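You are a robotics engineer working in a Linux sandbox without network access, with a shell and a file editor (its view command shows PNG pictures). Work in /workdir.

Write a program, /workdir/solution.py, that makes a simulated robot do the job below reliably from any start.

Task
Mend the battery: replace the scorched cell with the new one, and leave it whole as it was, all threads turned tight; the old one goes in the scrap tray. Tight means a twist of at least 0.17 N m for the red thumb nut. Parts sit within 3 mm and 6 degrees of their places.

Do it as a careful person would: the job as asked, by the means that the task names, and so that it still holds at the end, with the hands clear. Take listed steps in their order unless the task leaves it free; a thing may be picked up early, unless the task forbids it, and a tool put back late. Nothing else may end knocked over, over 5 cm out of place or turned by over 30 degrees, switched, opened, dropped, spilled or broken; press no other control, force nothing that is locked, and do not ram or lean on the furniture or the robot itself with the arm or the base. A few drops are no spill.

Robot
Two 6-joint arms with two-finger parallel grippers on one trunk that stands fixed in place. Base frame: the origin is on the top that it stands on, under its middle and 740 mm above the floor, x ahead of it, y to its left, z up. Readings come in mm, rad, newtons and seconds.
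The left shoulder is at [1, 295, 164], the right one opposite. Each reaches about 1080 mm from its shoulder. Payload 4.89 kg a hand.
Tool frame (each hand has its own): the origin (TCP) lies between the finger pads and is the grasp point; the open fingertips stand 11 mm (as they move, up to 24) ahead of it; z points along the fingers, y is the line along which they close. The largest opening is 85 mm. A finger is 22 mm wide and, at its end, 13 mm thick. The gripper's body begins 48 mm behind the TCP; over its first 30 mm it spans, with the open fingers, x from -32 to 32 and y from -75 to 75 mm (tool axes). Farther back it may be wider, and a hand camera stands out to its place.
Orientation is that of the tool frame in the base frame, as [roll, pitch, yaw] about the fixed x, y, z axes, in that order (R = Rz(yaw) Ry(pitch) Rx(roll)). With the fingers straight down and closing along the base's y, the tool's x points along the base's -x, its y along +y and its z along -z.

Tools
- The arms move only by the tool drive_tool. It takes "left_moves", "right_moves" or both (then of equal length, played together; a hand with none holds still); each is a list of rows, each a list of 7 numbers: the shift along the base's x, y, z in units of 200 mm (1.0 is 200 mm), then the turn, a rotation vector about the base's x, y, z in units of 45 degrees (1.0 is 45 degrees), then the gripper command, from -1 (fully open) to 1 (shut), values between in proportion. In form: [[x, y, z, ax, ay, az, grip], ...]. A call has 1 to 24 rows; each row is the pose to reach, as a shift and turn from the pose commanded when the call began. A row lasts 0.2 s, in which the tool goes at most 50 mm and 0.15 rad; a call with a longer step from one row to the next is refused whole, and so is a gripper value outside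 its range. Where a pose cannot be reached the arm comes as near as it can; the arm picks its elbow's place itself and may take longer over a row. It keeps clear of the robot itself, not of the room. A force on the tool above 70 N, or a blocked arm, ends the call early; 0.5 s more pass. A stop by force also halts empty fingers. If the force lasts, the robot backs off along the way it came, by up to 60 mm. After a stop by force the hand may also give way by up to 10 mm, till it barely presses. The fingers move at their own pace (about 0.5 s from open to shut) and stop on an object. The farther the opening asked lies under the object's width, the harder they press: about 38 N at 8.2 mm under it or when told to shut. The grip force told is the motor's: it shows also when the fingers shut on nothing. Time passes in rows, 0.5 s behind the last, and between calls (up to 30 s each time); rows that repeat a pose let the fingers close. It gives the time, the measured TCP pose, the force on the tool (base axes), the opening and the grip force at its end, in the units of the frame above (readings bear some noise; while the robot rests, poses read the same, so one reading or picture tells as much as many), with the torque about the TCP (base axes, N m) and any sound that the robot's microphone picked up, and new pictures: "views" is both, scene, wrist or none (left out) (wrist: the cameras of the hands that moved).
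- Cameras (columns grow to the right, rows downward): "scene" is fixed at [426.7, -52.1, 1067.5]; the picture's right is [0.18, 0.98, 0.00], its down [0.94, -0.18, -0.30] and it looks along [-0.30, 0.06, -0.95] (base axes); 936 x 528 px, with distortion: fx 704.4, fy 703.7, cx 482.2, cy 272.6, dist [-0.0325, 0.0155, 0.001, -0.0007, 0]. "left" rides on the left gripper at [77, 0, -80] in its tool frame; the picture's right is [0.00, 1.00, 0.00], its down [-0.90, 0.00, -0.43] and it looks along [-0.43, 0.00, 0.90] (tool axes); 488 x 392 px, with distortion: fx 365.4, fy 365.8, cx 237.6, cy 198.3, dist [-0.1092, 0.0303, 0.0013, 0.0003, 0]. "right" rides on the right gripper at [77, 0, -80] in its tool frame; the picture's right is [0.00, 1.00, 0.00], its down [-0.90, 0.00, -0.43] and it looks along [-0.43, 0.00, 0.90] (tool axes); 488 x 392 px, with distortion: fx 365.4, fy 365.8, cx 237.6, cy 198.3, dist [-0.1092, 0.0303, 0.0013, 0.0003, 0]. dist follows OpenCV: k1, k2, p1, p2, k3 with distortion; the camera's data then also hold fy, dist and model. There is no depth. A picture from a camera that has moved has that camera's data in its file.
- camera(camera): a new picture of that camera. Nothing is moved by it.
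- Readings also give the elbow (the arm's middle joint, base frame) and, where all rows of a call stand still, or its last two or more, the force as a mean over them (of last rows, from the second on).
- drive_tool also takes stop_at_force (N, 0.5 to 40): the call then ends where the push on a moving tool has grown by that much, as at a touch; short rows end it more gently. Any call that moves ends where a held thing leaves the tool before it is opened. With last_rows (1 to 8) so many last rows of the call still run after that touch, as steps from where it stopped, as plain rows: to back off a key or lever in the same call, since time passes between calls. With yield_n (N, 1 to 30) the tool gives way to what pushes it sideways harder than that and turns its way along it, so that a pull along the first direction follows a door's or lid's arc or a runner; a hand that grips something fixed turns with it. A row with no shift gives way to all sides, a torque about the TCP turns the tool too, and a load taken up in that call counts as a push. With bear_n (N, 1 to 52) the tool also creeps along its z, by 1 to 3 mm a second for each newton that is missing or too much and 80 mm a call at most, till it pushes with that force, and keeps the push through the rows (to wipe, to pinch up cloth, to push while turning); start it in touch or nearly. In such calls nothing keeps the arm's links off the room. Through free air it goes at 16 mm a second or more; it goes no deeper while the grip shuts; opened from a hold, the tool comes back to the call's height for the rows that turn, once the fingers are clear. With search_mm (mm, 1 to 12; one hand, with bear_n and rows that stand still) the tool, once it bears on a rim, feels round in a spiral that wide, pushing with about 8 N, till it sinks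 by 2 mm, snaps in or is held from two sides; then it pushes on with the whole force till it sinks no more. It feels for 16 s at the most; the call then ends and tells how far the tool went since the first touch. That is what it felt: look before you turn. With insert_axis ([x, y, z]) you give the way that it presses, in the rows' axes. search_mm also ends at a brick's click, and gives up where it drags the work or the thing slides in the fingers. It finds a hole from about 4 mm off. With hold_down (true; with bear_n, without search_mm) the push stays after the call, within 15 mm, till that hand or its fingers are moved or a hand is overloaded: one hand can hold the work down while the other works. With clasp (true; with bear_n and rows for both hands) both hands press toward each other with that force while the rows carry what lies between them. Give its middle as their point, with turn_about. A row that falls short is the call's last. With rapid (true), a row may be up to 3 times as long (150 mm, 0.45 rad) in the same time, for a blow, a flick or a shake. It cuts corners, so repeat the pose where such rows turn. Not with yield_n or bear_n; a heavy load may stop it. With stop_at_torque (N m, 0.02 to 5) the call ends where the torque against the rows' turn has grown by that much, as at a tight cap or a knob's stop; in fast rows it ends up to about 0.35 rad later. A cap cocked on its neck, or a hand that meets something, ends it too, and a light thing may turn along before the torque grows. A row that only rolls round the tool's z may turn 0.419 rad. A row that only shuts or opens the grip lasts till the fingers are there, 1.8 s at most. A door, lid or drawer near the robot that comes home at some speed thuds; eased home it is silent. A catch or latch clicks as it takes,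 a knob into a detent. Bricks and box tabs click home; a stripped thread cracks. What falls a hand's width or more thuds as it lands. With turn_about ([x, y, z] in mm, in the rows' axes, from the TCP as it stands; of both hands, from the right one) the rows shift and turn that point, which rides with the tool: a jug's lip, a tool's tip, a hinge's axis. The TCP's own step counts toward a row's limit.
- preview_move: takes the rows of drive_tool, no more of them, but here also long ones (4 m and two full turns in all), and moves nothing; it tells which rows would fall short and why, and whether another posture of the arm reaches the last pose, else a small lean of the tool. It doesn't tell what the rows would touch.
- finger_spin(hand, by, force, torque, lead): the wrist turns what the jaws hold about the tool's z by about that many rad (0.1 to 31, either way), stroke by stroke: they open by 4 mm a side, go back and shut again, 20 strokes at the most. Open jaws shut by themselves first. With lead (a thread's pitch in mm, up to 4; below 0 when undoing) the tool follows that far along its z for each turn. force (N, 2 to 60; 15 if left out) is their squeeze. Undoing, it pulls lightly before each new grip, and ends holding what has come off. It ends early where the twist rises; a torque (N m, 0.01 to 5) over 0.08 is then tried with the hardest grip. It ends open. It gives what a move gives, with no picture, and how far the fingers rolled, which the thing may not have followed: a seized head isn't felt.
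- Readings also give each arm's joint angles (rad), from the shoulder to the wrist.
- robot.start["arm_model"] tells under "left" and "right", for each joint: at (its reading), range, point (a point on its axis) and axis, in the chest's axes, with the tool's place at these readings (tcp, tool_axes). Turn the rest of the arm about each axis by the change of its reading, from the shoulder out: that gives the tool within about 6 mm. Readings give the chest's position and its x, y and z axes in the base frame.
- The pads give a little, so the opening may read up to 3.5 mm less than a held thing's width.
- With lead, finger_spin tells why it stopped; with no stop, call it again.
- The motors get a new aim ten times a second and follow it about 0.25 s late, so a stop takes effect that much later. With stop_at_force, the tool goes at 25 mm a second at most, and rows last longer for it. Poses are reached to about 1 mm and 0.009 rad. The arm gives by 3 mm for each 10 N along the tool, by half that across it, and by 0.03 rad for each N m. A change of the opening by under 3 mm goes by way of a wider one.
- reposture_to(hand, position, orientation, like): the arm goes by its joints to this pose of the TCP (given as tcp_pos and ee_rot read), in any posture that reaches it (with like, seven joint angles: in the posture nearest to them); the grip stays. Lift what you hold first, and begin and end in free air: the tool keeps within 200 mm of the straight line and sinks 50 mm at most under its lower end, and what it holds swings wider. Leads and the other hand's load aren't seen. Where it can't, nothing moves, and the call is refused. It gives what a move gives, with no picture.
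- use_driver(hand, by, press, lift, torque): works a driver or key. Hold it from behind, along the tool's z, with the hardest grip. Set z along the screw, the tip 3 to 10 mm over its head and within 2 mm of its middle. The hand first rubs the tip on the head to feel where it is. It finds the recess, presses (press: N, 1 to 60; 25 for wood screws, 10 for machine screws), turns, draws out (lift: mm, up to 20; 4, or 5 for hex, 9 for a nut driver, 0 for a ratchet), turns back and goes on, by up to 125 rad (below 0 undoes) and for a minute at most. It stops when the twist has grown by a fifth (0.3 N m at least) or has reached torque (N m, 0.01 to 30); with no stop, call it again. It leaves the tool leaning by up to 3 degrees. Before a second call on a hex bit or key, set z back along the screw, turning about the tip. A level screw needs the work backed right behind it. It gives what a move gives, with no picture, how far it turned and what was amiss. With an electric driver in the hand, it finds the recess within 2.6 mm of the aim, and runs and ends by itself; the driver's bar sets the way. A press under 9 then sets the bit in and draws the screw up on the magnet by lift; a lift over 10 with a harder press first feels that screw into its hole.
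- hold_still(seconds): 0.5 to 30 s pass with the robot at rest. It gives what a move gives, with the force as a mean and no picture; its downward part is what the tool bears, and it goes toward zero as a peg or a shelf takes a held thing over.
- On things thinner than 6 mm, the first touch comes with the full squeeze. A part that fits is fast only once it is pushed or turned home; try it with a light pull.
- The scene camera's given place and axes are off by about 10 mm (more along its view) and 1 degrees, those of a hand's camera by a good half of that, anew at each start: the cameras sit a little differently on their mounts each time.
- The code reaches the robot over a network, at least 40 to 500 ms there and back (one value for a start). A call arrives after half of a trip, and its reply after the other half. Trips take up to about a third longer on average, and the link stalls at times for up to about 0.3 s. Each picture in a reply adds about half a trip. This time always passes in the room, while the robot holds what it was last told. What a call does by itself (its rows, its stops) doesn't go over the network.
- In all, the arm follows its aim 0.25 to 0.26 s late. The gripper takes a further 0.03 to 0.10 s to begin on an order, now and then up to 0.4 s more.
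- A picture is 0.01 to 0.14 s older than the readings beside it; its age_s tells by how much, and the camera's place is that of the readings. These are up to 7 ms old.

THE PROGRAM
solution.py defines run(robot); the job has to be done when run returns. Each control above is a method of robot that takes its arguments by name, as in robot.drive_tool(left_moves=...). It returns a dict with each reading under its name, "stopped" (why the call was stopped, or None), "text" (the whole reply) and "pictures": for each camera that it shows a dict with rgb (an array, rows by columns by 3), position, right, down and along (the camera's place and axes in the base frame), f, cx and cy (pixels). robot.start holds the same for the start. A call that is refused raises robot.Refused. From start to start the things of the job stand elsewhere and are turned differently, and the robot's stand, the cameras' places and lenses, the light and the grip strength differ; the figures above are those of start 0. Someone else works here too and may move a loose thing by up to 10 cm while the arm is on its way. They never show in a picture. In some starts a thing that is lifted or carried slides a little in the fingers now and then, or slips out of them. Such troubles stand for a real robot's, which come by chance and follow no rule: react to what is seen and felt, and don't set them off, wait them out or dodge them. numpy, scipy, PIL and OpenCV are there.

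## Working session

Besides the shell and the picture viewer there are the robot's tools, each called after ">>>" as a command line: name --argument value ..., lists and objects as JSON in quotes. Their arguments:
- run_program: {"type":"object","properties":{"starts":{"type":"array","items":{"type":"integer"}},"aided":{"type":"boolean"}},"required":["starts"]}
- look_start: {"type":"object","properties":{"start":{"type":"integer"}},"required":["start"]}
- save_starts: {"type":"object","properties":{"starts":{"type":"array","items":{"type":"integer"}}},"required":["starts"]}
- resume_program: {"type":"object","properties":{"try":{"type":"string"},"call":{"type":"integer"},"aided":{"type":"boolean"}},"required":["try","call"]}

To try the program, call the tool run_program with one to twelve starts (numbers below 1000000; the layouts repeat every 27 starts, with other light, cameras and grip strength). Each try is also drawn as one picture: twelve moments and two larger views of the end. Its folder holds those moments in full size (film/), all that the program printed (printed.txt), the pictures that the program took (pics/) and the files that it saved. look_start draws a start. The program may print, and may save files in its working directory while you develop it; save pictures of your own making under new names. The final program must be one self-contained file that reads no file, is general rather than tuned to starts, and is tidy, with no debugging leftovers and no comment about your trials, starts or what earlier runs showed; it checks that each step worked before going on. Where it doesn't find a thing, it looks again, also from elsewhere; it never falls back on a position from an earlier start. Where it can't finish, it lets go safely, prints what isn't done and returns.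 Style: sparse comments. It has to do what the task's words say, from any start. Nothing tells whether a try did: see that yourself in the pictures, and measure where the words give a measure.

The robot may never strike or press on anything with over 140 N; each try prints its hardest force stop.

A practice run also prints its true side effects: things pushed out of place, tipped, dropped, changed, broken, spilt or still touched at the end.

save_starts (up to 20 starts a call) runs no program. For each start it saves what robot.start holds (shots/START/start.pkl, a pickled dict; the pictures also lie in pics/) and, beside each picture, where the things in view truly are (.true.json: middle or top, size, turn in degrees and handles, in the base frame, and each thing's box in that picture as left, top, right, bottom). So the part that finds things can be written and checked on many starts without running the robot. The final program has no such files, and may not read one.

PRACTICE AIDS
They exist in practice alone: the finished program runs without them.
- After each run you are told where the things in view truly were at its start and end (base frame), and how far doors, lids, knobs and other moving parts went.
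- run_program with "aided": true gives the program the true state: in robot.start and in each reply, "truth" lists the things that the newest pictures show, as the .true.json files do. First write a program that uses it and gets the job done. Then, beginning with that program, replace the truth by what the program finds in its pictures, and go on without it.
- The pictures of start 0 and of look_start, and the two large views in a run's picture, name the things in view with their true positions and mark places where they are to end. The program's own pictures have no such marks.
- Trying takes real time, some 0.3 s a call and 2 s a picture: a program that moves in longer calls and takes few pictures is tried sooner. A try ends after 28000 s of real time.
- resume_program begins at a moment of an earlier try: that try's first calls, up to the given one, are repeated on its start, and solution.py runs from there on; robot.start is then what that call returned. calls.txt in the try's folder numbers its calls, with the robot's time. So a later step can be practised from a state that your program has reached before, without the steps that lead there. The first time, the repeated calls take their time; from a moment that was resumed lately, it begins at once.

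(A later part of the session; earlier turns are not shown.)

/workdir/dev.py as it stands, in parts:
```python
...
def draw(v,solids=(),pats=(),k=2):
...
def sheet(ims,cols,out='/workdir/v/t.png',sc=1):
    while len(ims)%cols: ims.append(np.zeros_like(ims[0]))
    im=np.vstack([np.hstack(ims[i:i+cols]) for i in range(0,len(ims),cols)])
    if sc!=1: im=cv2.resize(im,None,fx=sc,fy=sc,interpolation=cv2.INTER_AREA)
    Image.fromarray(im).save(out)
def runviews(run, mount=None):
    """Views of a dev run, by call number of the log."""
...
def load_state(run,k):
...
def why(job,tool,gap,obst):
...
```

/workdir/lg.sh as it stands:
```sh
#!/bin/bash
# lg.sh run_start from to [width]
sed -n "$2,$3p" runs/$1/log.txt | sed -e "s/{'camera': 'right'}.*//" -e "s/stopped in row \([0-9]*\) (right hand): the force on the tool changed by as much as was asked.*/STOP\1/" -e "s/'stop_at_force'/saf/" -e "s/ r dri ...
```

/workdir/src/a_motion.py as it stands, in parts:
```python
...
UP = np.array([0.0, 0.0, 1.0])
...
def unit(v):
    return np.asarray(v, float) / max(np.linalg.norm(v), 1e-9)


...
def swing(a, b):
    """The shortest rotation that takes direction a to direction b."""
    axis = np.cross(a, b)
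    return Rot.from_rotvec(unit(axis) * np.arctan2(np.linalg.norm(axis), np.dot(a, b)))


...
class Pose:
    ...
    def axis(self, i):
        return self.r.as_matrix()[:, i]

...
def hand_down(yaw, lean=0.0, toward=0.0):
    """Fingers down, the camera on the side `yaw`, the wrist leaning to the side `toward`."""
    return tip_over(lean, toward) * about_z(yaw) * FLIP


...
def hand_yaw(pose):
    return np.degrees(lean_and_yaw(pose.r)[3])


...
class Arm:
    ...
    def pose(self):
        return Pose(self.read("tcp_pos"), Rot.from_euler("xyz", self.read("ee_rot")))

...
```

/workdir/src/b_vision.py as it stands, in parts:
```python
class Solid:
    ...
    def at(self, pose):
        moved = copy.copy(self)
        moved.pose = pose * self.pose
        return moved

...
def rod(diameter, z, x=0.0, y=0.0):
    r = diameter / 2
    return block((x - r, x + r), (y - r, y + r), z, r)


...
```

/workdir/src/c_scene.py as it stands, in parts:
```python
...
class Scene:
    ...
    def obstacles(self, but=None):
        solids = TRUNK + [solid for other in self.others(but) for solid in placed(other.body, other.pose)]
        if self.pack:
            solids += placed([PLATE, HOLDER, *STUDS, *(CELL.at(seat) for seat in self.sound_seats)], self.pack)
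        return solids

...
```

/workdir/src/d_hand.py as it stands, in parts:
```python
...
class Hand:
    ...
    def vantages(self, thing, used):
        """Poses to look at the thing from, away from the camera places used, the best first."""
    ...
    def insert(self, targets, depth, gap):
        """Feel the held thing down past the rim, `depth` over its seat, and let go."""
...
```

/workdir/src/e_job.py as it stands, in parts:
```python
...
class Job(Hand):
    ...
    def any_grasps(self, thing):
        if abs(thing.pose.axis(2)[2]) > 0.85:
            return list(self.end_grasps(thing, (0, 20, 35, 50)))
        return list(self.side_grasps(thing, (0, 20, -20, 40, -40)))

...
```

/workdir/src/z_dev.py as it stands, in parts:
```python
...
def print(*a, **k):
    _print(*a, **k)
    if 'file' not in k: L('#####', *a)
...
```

>>> run_program --starts '[1,2,4,11,13,15]' --aided true

```text
start 1: the program ran to its end; ended at 1359 s after 909 calls; force stops 0; side effects: bp scorched was dropped, not set down; picture: runs/022_start1/film.png
truly, at the start (base frame, mm): green cell middle [154.0, -128.0, 45.0], turned 90.0 degrees; green cell middle [154.0, -104.0, 45.0], turned 90.0 degrees; green cell middle [154.0, -80.0, 45.0], turned 90.0 degrees; green cell middle [154.0, -56.0, 45.0], turned 90.0 degrees; new cell middle [247.0, -60.0, 33.0], turned -158.0 degrees; orange pack lid middle [130.0, -80.0, 91.0], turned 90.0 degrees; red thumb nut middle [130.0, -120.0, 92.0], turned 90.0 degrees; red thumb nut middle [130.0, -40.0, 92.0], turned 90.0 degrees; scorched cell middle [154.0, -32.0, 45.0], turned 90.0 degrees; scrap tray top [79.0, 183.0, 4.0], turned 108.0 degrees
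truly, at the end (base frame, mm): green cell middle [155.0, -129.0, 45.0], turned 90.0 degrees; green cell middle [155.0, -105.0, 45.0], turned 90.0 degrees; green cell middle [155.0, -81.0, 45.0], turned 90.0 degrees; green cell middle [155.0, -57.0, 45.0], turned 90.0 degrees; new cell middle [247.0, -60.0, 33.0], turned -158.0 degrees; green cell middle [107.0, -129.0, 45.0], turned 90.0 degrees; green cell middle [107.0, -105.0, 45.0], turned 90.0 degrees; green cell middle [106.0, -81.0, 45.0], turned 91.0 degrees; green cell middle [106.0, -57.0, 45.0], turned 90.0 degrees; green cell middle [106.0, -33.0, 45.0], turned 90.0 degrees; orange pack lid middle [258.0, -147.0, 14.0], turned 90.0 degrees; red thumb nut middle [242.0, -14.0, 8.0], turned -7.0 degrees; red thumb nut middle [143.0, 115.0, 8.0], turned -69.0 degrees; scorched cell middle [-80.0, 111.0, 9.0], turned 154.0 degrees; scrap tray top [79.0, 183.0, 4.0], turned 108.0 degrees; cell holder middle [131.0, -81.0, 54.0], turned 90.0 degrees
Done: find the pack.
Done: get the new cell ready.
INJECTED drop ['nut', 2, 1, 0.4184618724735789] [137.7   6.1 143.8]
Trouble: the held thing has slipped.
Trouble: the nut is not where it was.
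Done: take the first nut off.
INJECTED drop ['nut', 3, 2, 0.45484322859207416] [140.   80.2  77.1]
Trouble: the held thing has slipped.
Done: take the second nut off.
INJECTED drop ['lid', 4, 2, 0.34814637919178765] [ 260.  -149.9  105.4]
Trouble: the held thing has slipped.
Done: take the lid off.
Done: find the scorched cell.
INJECTED drop ['scorched cell', 6, 2, 0.4950699672563058] [ 92.1 151.1 190.4]
Trouble: the held thing has slipped.
Trouble: the scorched cell was not found.
Trouble: the scorched cell was not found.
Trouble: the scorched cell was not found.
Trouble: the scorched cell was not found.
Trouble: the scorched cell was not found.
Trouble: the scorched cell was not found.
Trouble: the scorched cell was not found.
Trouble: the scorched cell was not found.
Stopped, as the step failed again and again. Not done: put the scorched cell in the scrap tray; put the new cell in; put the lid on; screw the first nut tight; screw the second nut tight; check the first nut again; withdraw the hand.

start 2: the program ran to its end; ended at 707 s after 535 calls; force stops 0; side effects: bp cell4 on the floor; picture: runs/022_start2/film.png
truly, at the start (base frame, mm): green cell middle [154.0, -128.0, 45.0], turned 90.0 degrees; green cell middle [154.0, -104.0, 45.0], turned 90.0 degrees; green cell middle [154.0, -80.0, 45.0], turned 90.0 degrees; green cell middle [154.0, -56.0, 45.0], turned 90.0 degrees; new cell middle [154.0, 53.0, 9.0], turned 1.0 degrees; orange pack lid middle [130.0, -80.0, 91.0], turned 90.0 degrees; red thumb nut middle [130.0, -120.0, 92.0], turned 90.0 degrees; red thumb nut middle [130.0, -40.0, 92.0], turned 90.0 degrees; scorched cell middle [154.0, -32.0, 45.0], turned 90.0 degrees; scrap tray top [30.0, 169.0, 4.0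], turned 110.0 degrees
truly, at the end (base frame, mm): green cell middle [154.0, -128.0, 45.0], turned 90.0 degrees; green cell middle [154.0, -104.0, 45.0], turned 90.0 degrees; green cell middle [154.0, -80.0, 45.0], turned 90.0 degrees; green cell middle [154.0, -56.0, 45.0], turned 90.0 degrees; orange pack lid middle [130.0, -80.0, 91.0], turned 90.0 degrees; red thumb nut middle [130.0, -120.0, 92.0], turned 90.0 degrees; red thumb nut middle [130.0, -40.0, 92.0], turned 90.0 degrees; scorched cell middle [154.0, -32.0, 45.0], turned 90.0 degrees; scrap tray top [30.0, 169.0, 4.0], turned 110.0 degrees; cell holder middle [130.0, -80.0, 54.0], turned 90.0 degrees
Done: find the pack.
Trouble: the held thing has slipped.
INJECTED drop ['new cell', 1, 2, 0.6189146173507327] [233.7  15.8 157.5]
Trouble: the held thing has slipped.
Trouble: the new cell was not found.
Trouble: the new cell was not found.
Trouble: the new cell was not found.
Trouble: the new cell was not found.
Trouble: the new cell was not found.
Trouble: the new cell was not found.
Trouble: the new cell was not found.
Stopped, as the step failed again and again. Not done: get the new cell ready; take the first nut off; take the second nut off; take the lid off; find the scorched cell; put the scorched cell in the scrap tray; put the new cell in; put the lid on; screw the first nut tight; screw the second nut tight; check the first nut again; withdraw the hand.

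start 4: the program ran to its end; ended at 809 s after 548 calls; force stops 0; side effects: bp nut0 on the floor; picture: runs/022_start4/film.png
truly, at the start (base frame, mm): green cell middle [104.0, -178.0, 45.0], turned 90.0 degrees; green cell middle [104.0, -154.0, 45.0], turned 90.0 degrees; green cell middle [104.0, -130.0, 45.0], turned 90.0 degrees; green cell middle [104.0, -106.0, 45.0], turned 90.0 degrees; new cell middle [153.0, -193.0, 39.0], turned 57.0 degrees; orange pack lid middle [80.0, -130.0, 91.0], turned 90.0 degrees; red thumb nut middle [80.0, -170.0, 92.0], turned 90.0 degrees; red thumb nut middle [80.0, -90.0, 92.0], turned 90.0 degrees; scorched cell middle [104.0, -82.0, 45.0], turned 90.0 degrees; scrap tray top [14.0, 138.0, 4.0], turned 92.0 degrees
truly, at the end (base frame, mm): green cell middle [104.0, -178.0, 45.0], turned 90.0 degrees; green cell middle [104.0, -154.0, 45.0], turned 90.0 degrees; green cell middle [104.0, -130.0, 45.0], turned 90.0 degrees; green cell middle [103.0, -106.0, 45.0], turned 90.0 degrees; new cell middle [153.0, -193.0, 39.0], turned 57.0 degrees; orange pack lid middle [79.0, -130.0, 91.0], turned 90.0 degrees; red thumb nut middle [79.0, -90.0, 92.0], turned 90.0 degrees; scorched cell middle [103.0, -82.0, 45.0], turned 90.0 degrees; scrap tray top [14.0, 138.0, 4.0], turned 92.0 degrees; cell holder middle [79.0, -130.0, 54.0], turned 90.0 degrees; scrap tray middle [14.0, 138.0, 15.0], turned 92.0 degrees
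Done: find the pack.
Done: get the new cell ready.
INJECTED drop ['nut', 2, 1, 0.4821091831828891] [194.5 -42.7 142.6]
Trouble: the held thing has slipped.
Trouble: the nut was not found.
Trouble: the nut was not found.
Trouble: the nut was not found.
Trouble: the nut was not found.
Trouble: the nut was not found.
Trouble: the nut was not found.
Trouble: the nut was not found.
Trouble: the nut was not found.
Stopped, as the step failed again and again. Not done: take the first nut off; take the second nut off; take the lid off; find the scorched cell; put the scorched cell in the scrap tray; put the new cell in; put the lid on; screw the first nut tight; screw the second nut tight; check the first nut again; withdraw the hand.

start 11: the program ran to its end; ended at 1310 s after 752 calls; force stops 0; side effects: bp lid on the floor; picture: runs/022_start11/film.png
truly, at the start (base frame, mm): green cell middle [154.0, -28.0, 45.0], turned 90.0 degrees; green cell middle [154.0, -4.0, 45.0], turned 90.0 degrees; green cell middle [154.0, 20.0, 45.0], turned 90.0 degrees; green cell middle [154.0, 44.0, 45.0], turned 90.0 degrees; new cell middle [276.0, 199.0, 33.0], turned 13.0 degrees; green cell middle [106.0, -28.0, 45.0], turned 90.0 degrees; green cell middle [106.0, -4.0, 45.0], turned 90.0 degrees; orange pack lid middle [130.0, 20.0, 91.0], turned 90.0 degrees; red thumb nut middle [130.0, -20.0, 92.0], turned 90.0 degrees; red thumb nut middle [130.0, 60.0, 92.0], turned 90.0 degrees; scorched cell middle [154.0, 68.0, 45.0], turned 90.0 degrees; scrap tray top [26.0, 235.0, 4.0], turned 89.0 degrees; green sample tube middle [245.0, 563.0, 42.0], turned 90.0 degrees; purple sample tube middle [245.0, 619.0, 42.0], turned 90.0 degrees;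 red sample tube middle [245.0, 675.0, 42.0], turned 90.0 degrees; blue sample tube middle [245.0, 731.0, 42.0], turned 90.0 degrees
truly, at the end (base frame, mm): green cell middle [155.0, -28.0, 45.0], turned 90.0 degrees; green cell middle [154.0, -4.0, 45.0], turned 90.0 degrees; green cell middle [154.0, 20.0, 45.0], turned 90.0 degrees; green cell middle [154.0, 44.0, 45.0], turned 90.0 degrees; new cell middle [154.0, 68.0, 45.0], turned 9.0 degrees; green cell middle [106.0, -28.0, 45.0], turned 88.0 degrees; green cell middle [106.0, -4.0, 45.0], turned 90.0 degrees; green cell middle [106.0, 20.0, 45.0], turned 90.0 degrees; green cell middle [106.0, 44.0, 45.0], turned 90.0 degrees; green cell middle [106.0, 68.0, 45.0], turned 90.0 degrees; red thumb nut middle [151.0, -120.0, 8.0], turned 31.0 degrees; red thumb nut middle [209.0, -111.0, 10.0], turned 56.0 degrees; scorched cell middle [27.0, 234.0, 37.0], turned 130.0 degrees; scrap tray top [26.0, 235.0, 4.0], turned 89.0 degrees; cell holder middle [130.0, 20.0, 54.0], turned 90.0 degrees
Done: find the pack.
Done: get the new cell ready.
INJECTED drop ['nut', 2, 3, 0.5659061553095165] [ 150.9 -119.6   24. ]
Trouble: the held thing has slipped.
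Done: take the first nut off.
INJECTED drop ['nut', 3, 2, 0.9145983970362067] [ 205.9 -119.5   49.2]
Trouble: the held thing has slipped.
Done: take the second nut off.
INJECTED drop ['lid', 4, 3, 0.15954352718555462] [260.3  21.6  34.3]
Trouble: the held thing has slipped.
Done: take the lid off.
Done: find the scorched cell.
Done: put the scorched cell in the scrap tray.
INJECTED drop ['new cell', 7, 2, 0.6198390585237805] [157.6  70.4 187.1]
Trouble: the held thing has slipped.
Done: put the new cell in.
Trouble: the lid is not where it was.
INJECTED drop ['lid', 8, 2, 0.9666924670222824] [130.1  19.6 153.8]
Trouble: the held thing has slipped.
Trouble: the lid was not found.
Trouble: the lid was not found.
Trouble: the lid was not found.
Trouble: the lid was not found.
Trouble: the lid was not found.
Trouble: the lid was not found.
Trouble: the lid was not found.
Stopped, as the step failed again and again. Not done: put the lid on; screw the first nut tight; screw the second nut tight; check the first nut again; withdraw the hand.

start 13: the program ran to its end; ended at 1095 s after 595 calls; force stops 0; side effects: none; picture: runs/022_start13/film.png
truly, at the start (base frame, mm): green cell middle [154.0, -28.0, 45.0], turned 90.0 degrees; green cell middle [154.0, -4.0, 45.0], turned 90.0 degrees; green cell middle [154.0, 20.0, 45.0], turned 90.0 degrees; green cell middle [154.0, 44.0, 45.0], turned 90.0 degrees; new cell middle [206.0, 261.0, 33.0], turned 40.0 degrees; green cell middle [106.0, -28.0, 45.0], turned 90.0 degrees; green cell middle [106.0, -4.0, 45.0], turned 90.0 degrees; orange pack lid middle [130.0, 20.0, 91.0], turned 90.0 degrees; red thumb nut middle [130.0, -20.0, 92.0], turned 90.0 degrees; red thumb nut middle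 [130.0, 60.0, 92.0], turned 90.0 degrees; scorched cell middle [154.0, 68.0, 45.0], turned 90.0 degrees; scrap tray top [71.0, 223.0, 4.0], turned 75.0 degrees; green sample tube middle [245.0, 563.0, 42.0], turned 90.0 degrees; purple sample tube middle [245.0, 619.0, 42.0], turned 90.0 degrees; red sample tube middle [245.0, 675.0, 42.0], turned 90.0 degrees
truly, at the end (base frame, mm): green cell middle [154.0, -29.0, 45.0], turned 90.0 degrees; green cell middle [154.0, -5.0, 45.0], turned 90.0 degrees; green cell middle [154.0, 19.0, 45.0], turned 90.0 degrees; green cell middle [155.0, 43.0, 45.0], turned 90.0 degrees; new cell middle [260.0, 134.0, 33.0], turned -15.0 degrees; green cell middle [106.0, -29.0, 45.0], turned 90.0 degrees; green cell middle [106.0, -5.0, 45.0], turned 90.0 degrees; orange pack lid middle [130.0, 19.0, 91.0], turned 90.0 degrees; red thumb nut middle [131.0, 59.0, 92.0], turned 90.0 degrees; scorched cell middle [155.0, 68.0, 45.0], turned 90.0 degrees; scrap tray top [71.0, 223.0, 4.0], turned 75.0 degrees; cell holder middle [130.0, 19.0, 54.0], turned 90.0 degrees
Done: find the pack.
Trouble: the held thing has slipped.
Done: get the new cell ready.
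INJECTED drop ['nut', 2, 1, 0.6704686659382174] [ 150.  -119.6  143.1]
Trouble: the held thing has slipped.
Trouble: the nut was not found.
Trouble: the nut was not found.
Trouble: the nut was not found.
Trouble: the nut was not found.
Trouble: the nut was not found.
Trouble: the nut was not found.
Trouble: the nut was not found.
Trouble: the nut was not found.
Stopped, as the step failed again and again. Not done: take the first nut off; take the second nut off; take the lid off; find the scorched cell; put the scorched cell in the scrap tray; put the new cell in; put the lid on; screw the first nut tight; screw the second nut tight; check the first nut again; withdraw the hand.

start 15: the program ran to its end; ended at 866 s after 507 calls; force stops 0; side effects: none; picture: runs/022_start15/film.png
truly, at the start (base frame, mm): green cell middle [154.0, -178.0, 45.0], turned 90.0 degrees; green cell middle [154.0, -154.0, 45.0], turned 90.0 degrees; green cell middle [154.0, -130.0, 45.0], turned 90.0 degrees; green cell middle [154.0, -106.0, 45.0], turned 90.0 degrees; new cell middle [238.0, -172.0, 33.0], turned -82.0 degrees; green cell middle [106.0, -82.0, 45.0], turned 90.0 degrees; orange pack lid middle [130.0, -130.0, 91.0], turned 90.0 degrees; red thumb nut middle [130.0, -170.0, 92.0], turned 90.0 degrees; red thumb nut middle [130.0, -90.0, 92.0], turned 90.0 degrees; scorched cell middle [154.0, -82.0, 45.0], turned 90.0 degrees
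truly, at the end (base frame, mm): green cell middle [153.0, -179.0, 45.0], turned 88.0 degrees; green cell middle [154.0, -155.0, 45.0], turned 89.0 degrees; green cell middle [154.0, -131.0, 45.0], turned 89.0 degrees; green cell middle [154.0, -106.0, 45.0], turned 89.0 degrees; new cell middle [155.0, -83.0, 45.0], turned -12.0 degrees; green cell middle [106.0, -82.0, 45.0], turned 90.0 degrees; orange pack lid middle [130.0, -130.0, 91.0], turned 88.0 degrees; red thumb nut middle [129.0, -170.0, 98.0], turned 85.0 degrees; red thumb nut middle [130.0, -90.0, 98.0], turned 76.0 degrees; scorched cell middle [134.0, 149.0, 37.0], turned 119.0 degrees; scrap tray top [134.0, 149.0, 4.0], turned 68.0 degrees; cell holder middle [130.0, -130.0, 54.0], turned 89.0 degrees; scrap tray middle [134.0, 149.0, 15.0], turned 68.0 degrees
Done: find the pack.
Done: get the new cell ready.
INJECTED drop ['nut', 2, 2, 0.9997482383699379] [ 280.2 -194.9   50.1]
Trouble: the held thing has slipped.
Done: take the first nut off.
Done: take the second nut off.
INJECTED drop ['lid', 4, 2, 0.47926852466675973] [260.3 -84.6  86.3]
Trouble: the held thing has slipped.
Done: take the lid off.
Done: find the scorched cell.
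INJECTED drop ['scorched cell', 6, 1, 0.9083375031458301] [157.1 -79.  189.4]
Trouble: the held thing has slipped.
Done: put the scorched cell in the scrap tray.
INJECTED drop ['new cell', 7, 2, 0.6878134039604248] [156.7 -79.6 187.6]
Trouble: the held thing has slipped.
Done: put the new cell in.
Done: put the lid on.
INJECTED drop ['nut', 9, 2, 0.9799549285075326] [ 130.4 -170.5  144. ]
Trouble: the held thing has slipped.
Done: screw the first nut tight.
Trouble: the nut is not where it was.
INJECTED drop ['nut', 10, 1, 0.6662551268502835] [293.4  96.8 143.4]
Trouble: the held thing has slipped.
Done: screw the second nut tight.
Done: check the first nut again.
Done: withdraw the hand.
```

```bash
cd /workdir; for f in runs/0{16,17,18,19,20,22}_start*/log.txt; do grep -H -B1 "left the tool\|has slipped" $f | grep -v "#####\|^--" | grep -v INJ | sed -e 's/runs.//; s/.log.txt//; s/stopped in row/row/; s/(right hand): the held thing left the tool; the commanded pose is now the measured one/LEFT/; s/ F \[.*Tz [-0-9.]*//; s/  */ /g' | cut -c1-150; done 2>/dev/null | head -60
```

```text
018_start18: 57.8 67 r drive [175.3 160.8 164.7] yaw -88 lean 35.0 gap 0.0 row 1 LEFT
018_start18: 630.7 788 r drive [ 156.6 -136.1 145. ] yaw 20 lean 0.4 gap 0.0 row 1 LEFT
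018_start19- 361.8 133 r drive [129.1 -80.6 152.2] yaw -90 lean 0.2 gap 14.0 
018_start19: 364.1 134 r drive [260.4 -79.6 151.7] yaw -90 lean 0.1 gap 0.2 row 6 LEFT
019_start18- 215.4 97 r drive {'stop_at_force': 3.0} [ 149.6 -119.4 44.4] yaw -30 lean 0.4 gap 0.0 row 5 (right hand): the force on the tool changed b
019_start18- 488.9 235 r drive {'stop_at_force': 4.5} [244.4 130.6 78.6] yaw -90 lean 0.3 gap 18.5 
019_start18: 490.9 237 r drive [244.2 131.3 186.6] yaw -90 lean 0.3 gap 0.0 row 5 LEFT
019_start9- 164.3 55 r drive [145.3 70. 144.3] yaw -0 lean 0.1 gap 24.9 
019_start9: 167.7 56 r drive {'stop_at_force': 5.0} [146.1 70.8 84.7] yaw -0 lean 0.1 gap 0.0 row 9 LEFT
020_start22- 529.2 216 r drive [258.4 -80.4 152.1] yaw -90 lean 0.1 gap 0.0 
020_start22: 530.2 217 r drive [258.6 -80.3 151.9] yaw -90 lean 0.1 gap 0.0 row 1 LEFT
020_start6- 424.3 172 r drive [155.7 70.3 188.3] yaw -130 lean 0.4 gap 18.4 
020_start6: 426.7 173 r drive [ 15.5 224. 187.8] yaw -91 lean 0.7 gap 0.0 row 8 LEFT heard: thud
022_start13- 60.5 34 r drive {'stop_at_force': 4.5} [206.9 261.7 78. ] yaw -105 lean 0.0 gap 17.8 
022_start13: 63.3 36 r drive [206.7 260.7 188.9] yaw -105 lean 0.3 gap 0.0 row 5 LEFT
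022_start2- 60.7 63 r drive {'stop_at_force': 4.5} [154.4 39.6 33.7] yaw -89 lean 45.3 gap 17.9 
022_start2: 63.2 65 r drive [154.9 40.7 150. ] yaw -89 lean 45.3 gap 0.1 row 5 LEFT
```

```bash
cd /workdir; n=$(grep -n "INJECTED drop \['lid', 8" runs/022_start11/log.txt | cut -d: -f1);  ./lg.sh 022_start11 $((n-6)) $((n+14)) 170; n=$(grep -n "INJECTED drop \['nut', 2" runs/022_start13/log.txt | cut -d: -f1);  ./lg.sh 022_start13 $((n-4)) $((n+16)) 170
```

```text
 652.1 314 {saf: 8.0} [261.9 81.1 36.4] yaw -90 lean 0.4 gap 14.0 F [0.4 0.2 -1.2] Tz 0.00 
 653.8 315 r hold_ {seconds: 1.0} [261.9 81.1 36.4] yaw -90 lean 0.4 gap 14.0 F [-0.1 0.3 -1.1] Tz 0.01 
 655.4 316 {saf: 4.5} [261.4 81.2 41.1] yaw -90 lean 0.4 gap 14.0 F [0.2 0. 0.2] Tz 0.02 
 657.4 318 [261.8 81.4 153.4] yaw -90 lean 0.4 gap 14.0 F [0. 0.5 -1.2] Tz 0.00 
 659.3 319 [130. 19.6 153.9] yaw -91 lean 0.3 gap 26.1 F [-0.2 -0.5 1. ] Tz -0.02 
 660.8 320 [130.1 19.6 153.8] yaw -91 lean 0.3 gap 0.0 F [0.1 0.3 0.3] Tz -0.01 heard: thud
 660.8 ##### INJECTED drop [lid, 8, 2, 0.9666924670222824] [130.1 19.6 153.8]
 660.8 ##### Trouble: the held thing has slipped.
 661.7 321 [130.1 19.6 153.8] yaw -91 lean 0.3 gap 0.0 F [-0.5 -0.3 -0.4] Tz -0.03 
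 663.2 323 [129.9 19.9 164.7] yaw -90 lean 0.1 gap 85.1 F [0.3 -0.4 -0.4] Tz 0.00 
 663.2 324 r camer 
 663.2 > sight (lid, None)
 665.7 326 [190.5 20.1 164.6] yaw -90 lean 0.3 gap 85.1 F [-1.1 -0.3 0.6] Tz 0.00 
 670.0 327 [189.4 19.2 163.7] yaw -210 lean 0.0 gap 85.1 F [0.1 0.7 0.3] Tz -0.02 
 671.5 328 [129.5 19.9 164.6] yaw -210 lean 0.1 gap 85.1 F [0.7 0.9 0.4] Tz 0.03 
 671.5 329 r camer 
 671.5 > sight (lid, None)
 676.9 331 [222.2 -99.3 281.6] yaw -62 lean 0.4 gap 85.1 F [-0.7 -0.9 0.4] Tz 0.00 
 679.4 332 [260. -150.6 329.4] yaw -0 lean 0.4 gap 85.1 F [0.3 -0.5 -0.3] Tz 0.01 
 679.4 333 r camer 
 679.4 > sight (lid, None)
 261.5 105 {saf: 4.5} [130.5 -21. 131.8] yaw -52 lean 0.4 gap 25.0 F [0. 0.6 -0.3] Tz 0.03 
 263.5 107 [130.3 -20.9 144.6] yaw -52 lean 0.4 gap 25.0 F [0.3 -0.1 -0.9] Tz 0.01 
 265.4 108 [150. -119.7 143.1] yaw -30 lean 0.2 gap 37.0 F [0.3 -1. 0.7] Tz -0.01 heard: thud
 266.7 109 [150. -119.6 143.1] yaw -30 lean 0.3 gap 0.0 F [-0.5 0.7 0.6] Tz -0.02 
 266.7 ##### INJECTED drop [nut, 2, 1, 0.6704686659382174] [150. -119.6 143.1]
 266.7 ##### Trouble: the held thing has slipped.
 267.8 110 [150. -119.6 143.1] yaw -30 lean 0.3 gap 0.0 F [-0.5 -0.4 0.2] Tz -0.01 
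 270.0 112 [149.9 -119.5 165. ] yaw -30 lean 0.3 gap 85.0 F [0.5 -0.2 -0.3] Tz -0.02 
 270.0 113 r camer 
 270.0 > sight (nut, (0.96, [142.3 -281.2 12.2] z[-0.31 0.67 0.68] yaw 115))
 273.8 115 [259.5 -149.8 330.1] yaw 0 lean 0.1 gap 85.0 F [-0.3 -1. -0.3] Tz 0.03 
 273.8 116 r camer 
 273.8 > sight (nut, (0.94, [142.6 -281.6 12.2] z[-0.33 0.66 0.68] yaw 117))
 278.2 118 [260.9 150.5 329.6] yaw 0 lean 0.1 gap 85.0 F [0.7 0.5 0. ] Tz 0.03 
 278.2 119 r camer 
 278.2 > sight (nut, None)
 281.3 121 [129.7 128.9 280.6] yaw -20 lean 0.2 gap 85.0 F [-0.3 0.4 -0.5] Tz -0.01 
 281.3 122 r camer 
 281.3 > sight (nut, None)
 284.8 124 [158.1 -87.6 279.4] yaw -20 lean 0.2 gap 85.0 F [-1. -0.3 0. ] Tz -0.03 
 284.8 125 r camer 
```

```bash
cd /workdir; n=$(grep -n "INJECTED drop \['scorched" runs/022_start1/log.txt | cut -d: -f1); ./lg.sh 022_start1 $((n+14)) $((n+75)) 130 | grep -v preview | grep -v " l "; cat > v/t_f.py <<'EOF'
import sys; sys.path.insert(0,'/workdir')
from dev import *
run=sys.argv[1]; n0=int(sys.argv[2]); p=np.array(eval(sys.argv[3]),float)
eye,V=runviews(run); ims=[]
for n in [n for n in V if n>=n0][:int(sys.argv[4])]:
    v=V[n]; im=draw(v,[rod(50,(0,1)).at(Pose(p))],k=1); cv2.putText(im,str(n),(5,20),0,0.7,(255,255,0),2); ims.append(im)
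sheet(ims,4,sc=0.8)
EOF
```

```text
 451.3 212 r camer 
 451.3 > socket_holds (scorched cell, np.False_)
 453.7 214 [92.3 148.3 165.5] yaw -0 lean 0.1 gap 85.3 F [0.9 -0.3 -0.1] Tz 0.00 
 453.7 215 r camer 
 453.7 > sight (scorched cell, None)
 458.4 217 [90.7 154. 164.6] yaw -120 lean 0.3 gap 85.3 F [-0.1 -1. 0.3] Tz -0.02 
 458.4 218 r camer 
 458.4 > sight (scorched cell, None)
 462.8 220 [259.7 -151.4 328.6] yaw 0 lean 0.4 gap 85.3 F [-0.1 -0.6 0.3] Tz 0.01 
 462.8 221 r camer 
 462.8 > sight (scorched cell, None)
 465.7 223 [259.1 152.6 330.4] yaw -0 lean 0.2 gap 85.3 F [-0.8 -0.3 -0.3] Tz -0.01 
 465.7 224 r camer 
 465.7 > sight (scorched cell, (0.80, [-83.1 105.6 9. ] z[0.44 0.9 0. ] yaw 90))
 468.6 226 [130.9 127.6 278.7] yaw -20 lean 0.6 gap 85.3 F [0.2 0. -0.2] Tz 0.00 
 468.6 227 r camer 
 468.6 > sight (scorched cell, (0.86, [-81. 108.7 9. ] z[0.45 0.89 0. ] yaw 135))
 472.4 230 [70.7 -170.5 282. ] yaw -20 lean 0.7 gap 85.3 F [0.6 0.1 0. ] Tz 0.00 
 472.4 231 r camer 
 472.4 > sight (scorched cell, None)
 475.8 233 [118.9 -158.6 260.4] yaw -100 lean 0.3 gap 85.3 F [-1.4 -0.2 0.4] Tz -0.01 
 475.8 234 r camer 
 475.8 > sight (scorched cell, None)
 479.4 236 [221.9 9.6 279.7] yaw -180 lean 0.1 gap 85.3 F [-0.4 0.1 -0.4] Tz 0.02 
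 479.4 237 r camer 
 479.4 > sight (scorched cell, (0.51, [249. -163.6 9. ] z[0.07 1. 0. ] yaw 90))
 482.2 239 [248.1 -162.8 145.6] yaw -180 lean 0.0 gap 85.3 F [0.2 0.7 0. ] Tz 0.02 
 482.2 240 r camer 
 482.2 > sight (scorched cell, None)
 485.5 242 [243.2 -119.3 171. ] yaw -240 lean 0.2 gap 85.3 F [0. -0.7 0.2] Tz -0.01 
 485.5 243 r camer 
 485.5 > sight (scorched cell, None)
 490.5 245 [219.4 164.2 258. ] yaw -93 lean 0.2 gap 85.3 F [-0.3 -1.3 0.1] Tz 0.04 
 491.2 246 [220.2 169.6 259.7] yaw -90 lean 0.2 gap 85.3 F [0.7 0.4 0.4] Tz 0.01 
 491.2 247 r camer 
 491.2 > sight (scorched cell, None)
 496.1 249 [221.3 -101.1 259.1] yaw -235 lean 0.3 gap 85.3 F [0. 0.6 -0.2] Tz 0.04 
 497.2 250 [219. -130.1 260.9] yaw -250 lean 0.2 gap 85.3 F [0.4 -0.1 0.1] Tz -0.03 
 497.2 251 r camer 
 497.2 > sight (scorched cell, None)
 502.1 253 [229. -30.9 252.4] yaw -105 lean 0.3 gap 85.3 F [-0.3 0.7 -0.3] Tz 0.02 
 503.3 254 [229.8 -20.1 249.6] yaw -90 lean 0.2 gap 85.3 F [0.4 -1.2 -0.5] Tz 0.00 
 513.2 258 [260.4 -148.9 331.4] yaw 0 lean 0.2 gap 85.3 F [-1.1 0. 1. ] Tz -0.02 
 513.2 259 r camer 
 513.2 > sight (scorched cell, (0.54, [331.8 -363.8 32.5]  yaw 107))
 516.7 264 [332.6 -365.7 142.6] yaw -30 lean 0.4 gap 85.3 F [-0.6 -0.4 -0.2] Tz -0.03 
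 516.7 265 r camer 
 516.7 > sight (scorched cell, None)
 521.2 267 [331. -362.1 146.5] yaw -150 lean 0.2 gap 85.3 F [0.3 0.2 -0.1] Tz 0.00 
 521.2 268 r camer 
 521.2 > sight (scorched cell, None)
 526.1 270 [260.3 138. 327. ] yaw -3 lean 0.3 gap 85.3 F [0.7 0.6 0. ] Tz 0.01 
 526.9 271 [261.1 148.8 329.9] yaw 0 lean 0.3 gap 85.3 F [0.3 0.3 -0.1] Tz -0.01 
 526.9 272 r camer 
 526.9 > sight (scorched cell, (0.80, [-82.7 106.2 9. ] z[0.46 0.89 0. ] yaw 90))
 529.8 274 [129.9 130.4 279.1] yaw -20 lean 0.3 gap 85.3 F [0.7 0.4 0.4] Tz -0.01 
```

```bash
cd /workdir; cat > v/t_g.py <<'EOF'
import sys; sys.path.insert(0,'/workdir')
from dev import *
job=load_state('022_start13',2); nut=job.scene.nuts[0]
nut.pose=Pose([142.3,-281.2,12.2],swing(UP,unit([-0.31,0.67,0.68])))
ob=job.scene.obstacles(nut)
from collections import Counter
print(Counter(str(w if isinstance(w,str) else list(w))[:40] for g in job.vantages(nut,[]) for w in [why(job,g,85,ob)]))
for g in job.any_grasps(nut): print(g.p.round(),round(hand_yaw(g)),g.axis(2).round(2),why(job,g,34,ob))
for lean in (20,40,60):
  for tw in range(-90,180,30):
    r=hand_down(tw,lean,tw); g=Pose(nut.pose.p-24*r.apply(UP)+UP*14,r); print(lean,tw,str(why(job,g,0,ob))[:100],end=' | ')
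  print()
EOF
python3 v/t_g.py | sed 's/np.float64//g' | cut -c1-900; grep -c preview runs/022_start13/log.txt;  grep preview runs/022_start13/log.txt | sed -n 1,3p | cut -c1-260; grep preview runs/022_start1/log.txt | sed -n 1,4p | cut -c1-260
```

```text
Counter({"['elbow']": 27, 'unreach': 9})
[ 142. -281.   26.] -65 [-0. -0. -1.] unreach
[ 142. -281.   31.] -65 [-0. -0. -1.] unreach
[ 142. -281.   26.] -245 [ 0.  0. -1.] unreach
[ 142. -281.   31.] -245 [ 0.  0. -1.] unreach
[ 141. -277.   28.] -65 [ 0.14 -0.31 -0.94] {}
[ 141. -277.   28.] -245 [ 0.14 -0.31 -0.94] {}
[ 144. -285.   28.] -65 [-0.14  0.31 -0.94] unreach
[ 144. -285.   28.] -245 [-0.14  0.31 -0.94] unreach
[ 139. -274.   27.] -65 [ 0.27 -0.58 -0.77] {}
[ 139. -274.   27.] -245 [ 0.27 -0.58 -0.77] {}
[ 146. -288.   27.] -65 [-0.27  0.58 -0.77] unreach
[ 146. -288.   27.] -245 [-0.27  0.58 -0.77] unreach
20 -90 unreach | 20 -60 unreach | 20 -30 unreach | 20 0 {} | 20 30 {} | 20 60 {} | 20 90 {} | 20 120 {'elbow': (-27.4)} | 20 150 unreach | 
40 -90 unreach | 40 -60 unreach | 40 -30 {} | 40 0 {} | 40 30 {} | 40 60 {} | 40 90 {} | 40 120 {} | 40 150 {} | 
60 -90 unreach | 60 -60 {'table': (-4.7)} | 60 -30 {'table': (-4.7)} | 60 0 {'table': (-4.7)} | 60 30 {'table': (-4.7)} | 60 60 {'table': (-4.7)} | 60 90 {'table': (-4.7), 'w18': (-4.5)} | 60 120 {'table': (-4.7)} | 60 150 {'table': (-4.7)} | 
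3
  70.8 45 preview right hand would fall short: row 5, 6, 7, 8, 9, 10, 11, 12 (row 5: the arm would meet the other arm; short by 16.0 mm and 0.541 rad; no clear posture reaches the last pose from here; it does with the 
  70.8 46 preview right hand would fall short: row 8, 9, 10, 11, 12, 13, 14, 15, 16, 17, 18 (row 8: the arm would meet the other arm; short by 16.0 mm and 0.541 rad; no clear posture reaches the last pose from here; it
  70.8 47 preview right hand would fall short: row 11, 12, 13, 14, 15, 16, 17, 18 (row 11: the arm would meet the other arm; short by 25.0 mm and 0.0 rad; no clear posture reaches the last pose from here; it does with 
 197.9 90 preview right hand would fall short: row 6, 7, 8, 9, 10, 11, 12 (row 6: the arm would meet the other arm; short by 35.0 mm and 0.14 rad; no clear posture reaches the last pose from here; it does with the tool
 197.9 91 preview right hand would fall short: row 12, 13, 15, 16, 17, 18 (row 12: the arm would meet the other arm; short by 12.0 mm and 0.0 rad; no clear posture reaches the last pose from here; it does with the tool
 197.9 92 preview right hand would fall short: row 12, 13, 15, 16, 17, 18 (row 12: the arm would meet the other arm; short by 10.0 mm and 0.0 rad; no clear posture reaches the last pose from here; it does with the tool
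 468.6 228 preview right hand would fall short: row 6, 7, 8, 9, 10, 11, 12 (row 6: the arm would meet the robot's body; short by 44.0 mm and 0.035 rad; no clear posture reaches the last pose from here; it does with the 
```

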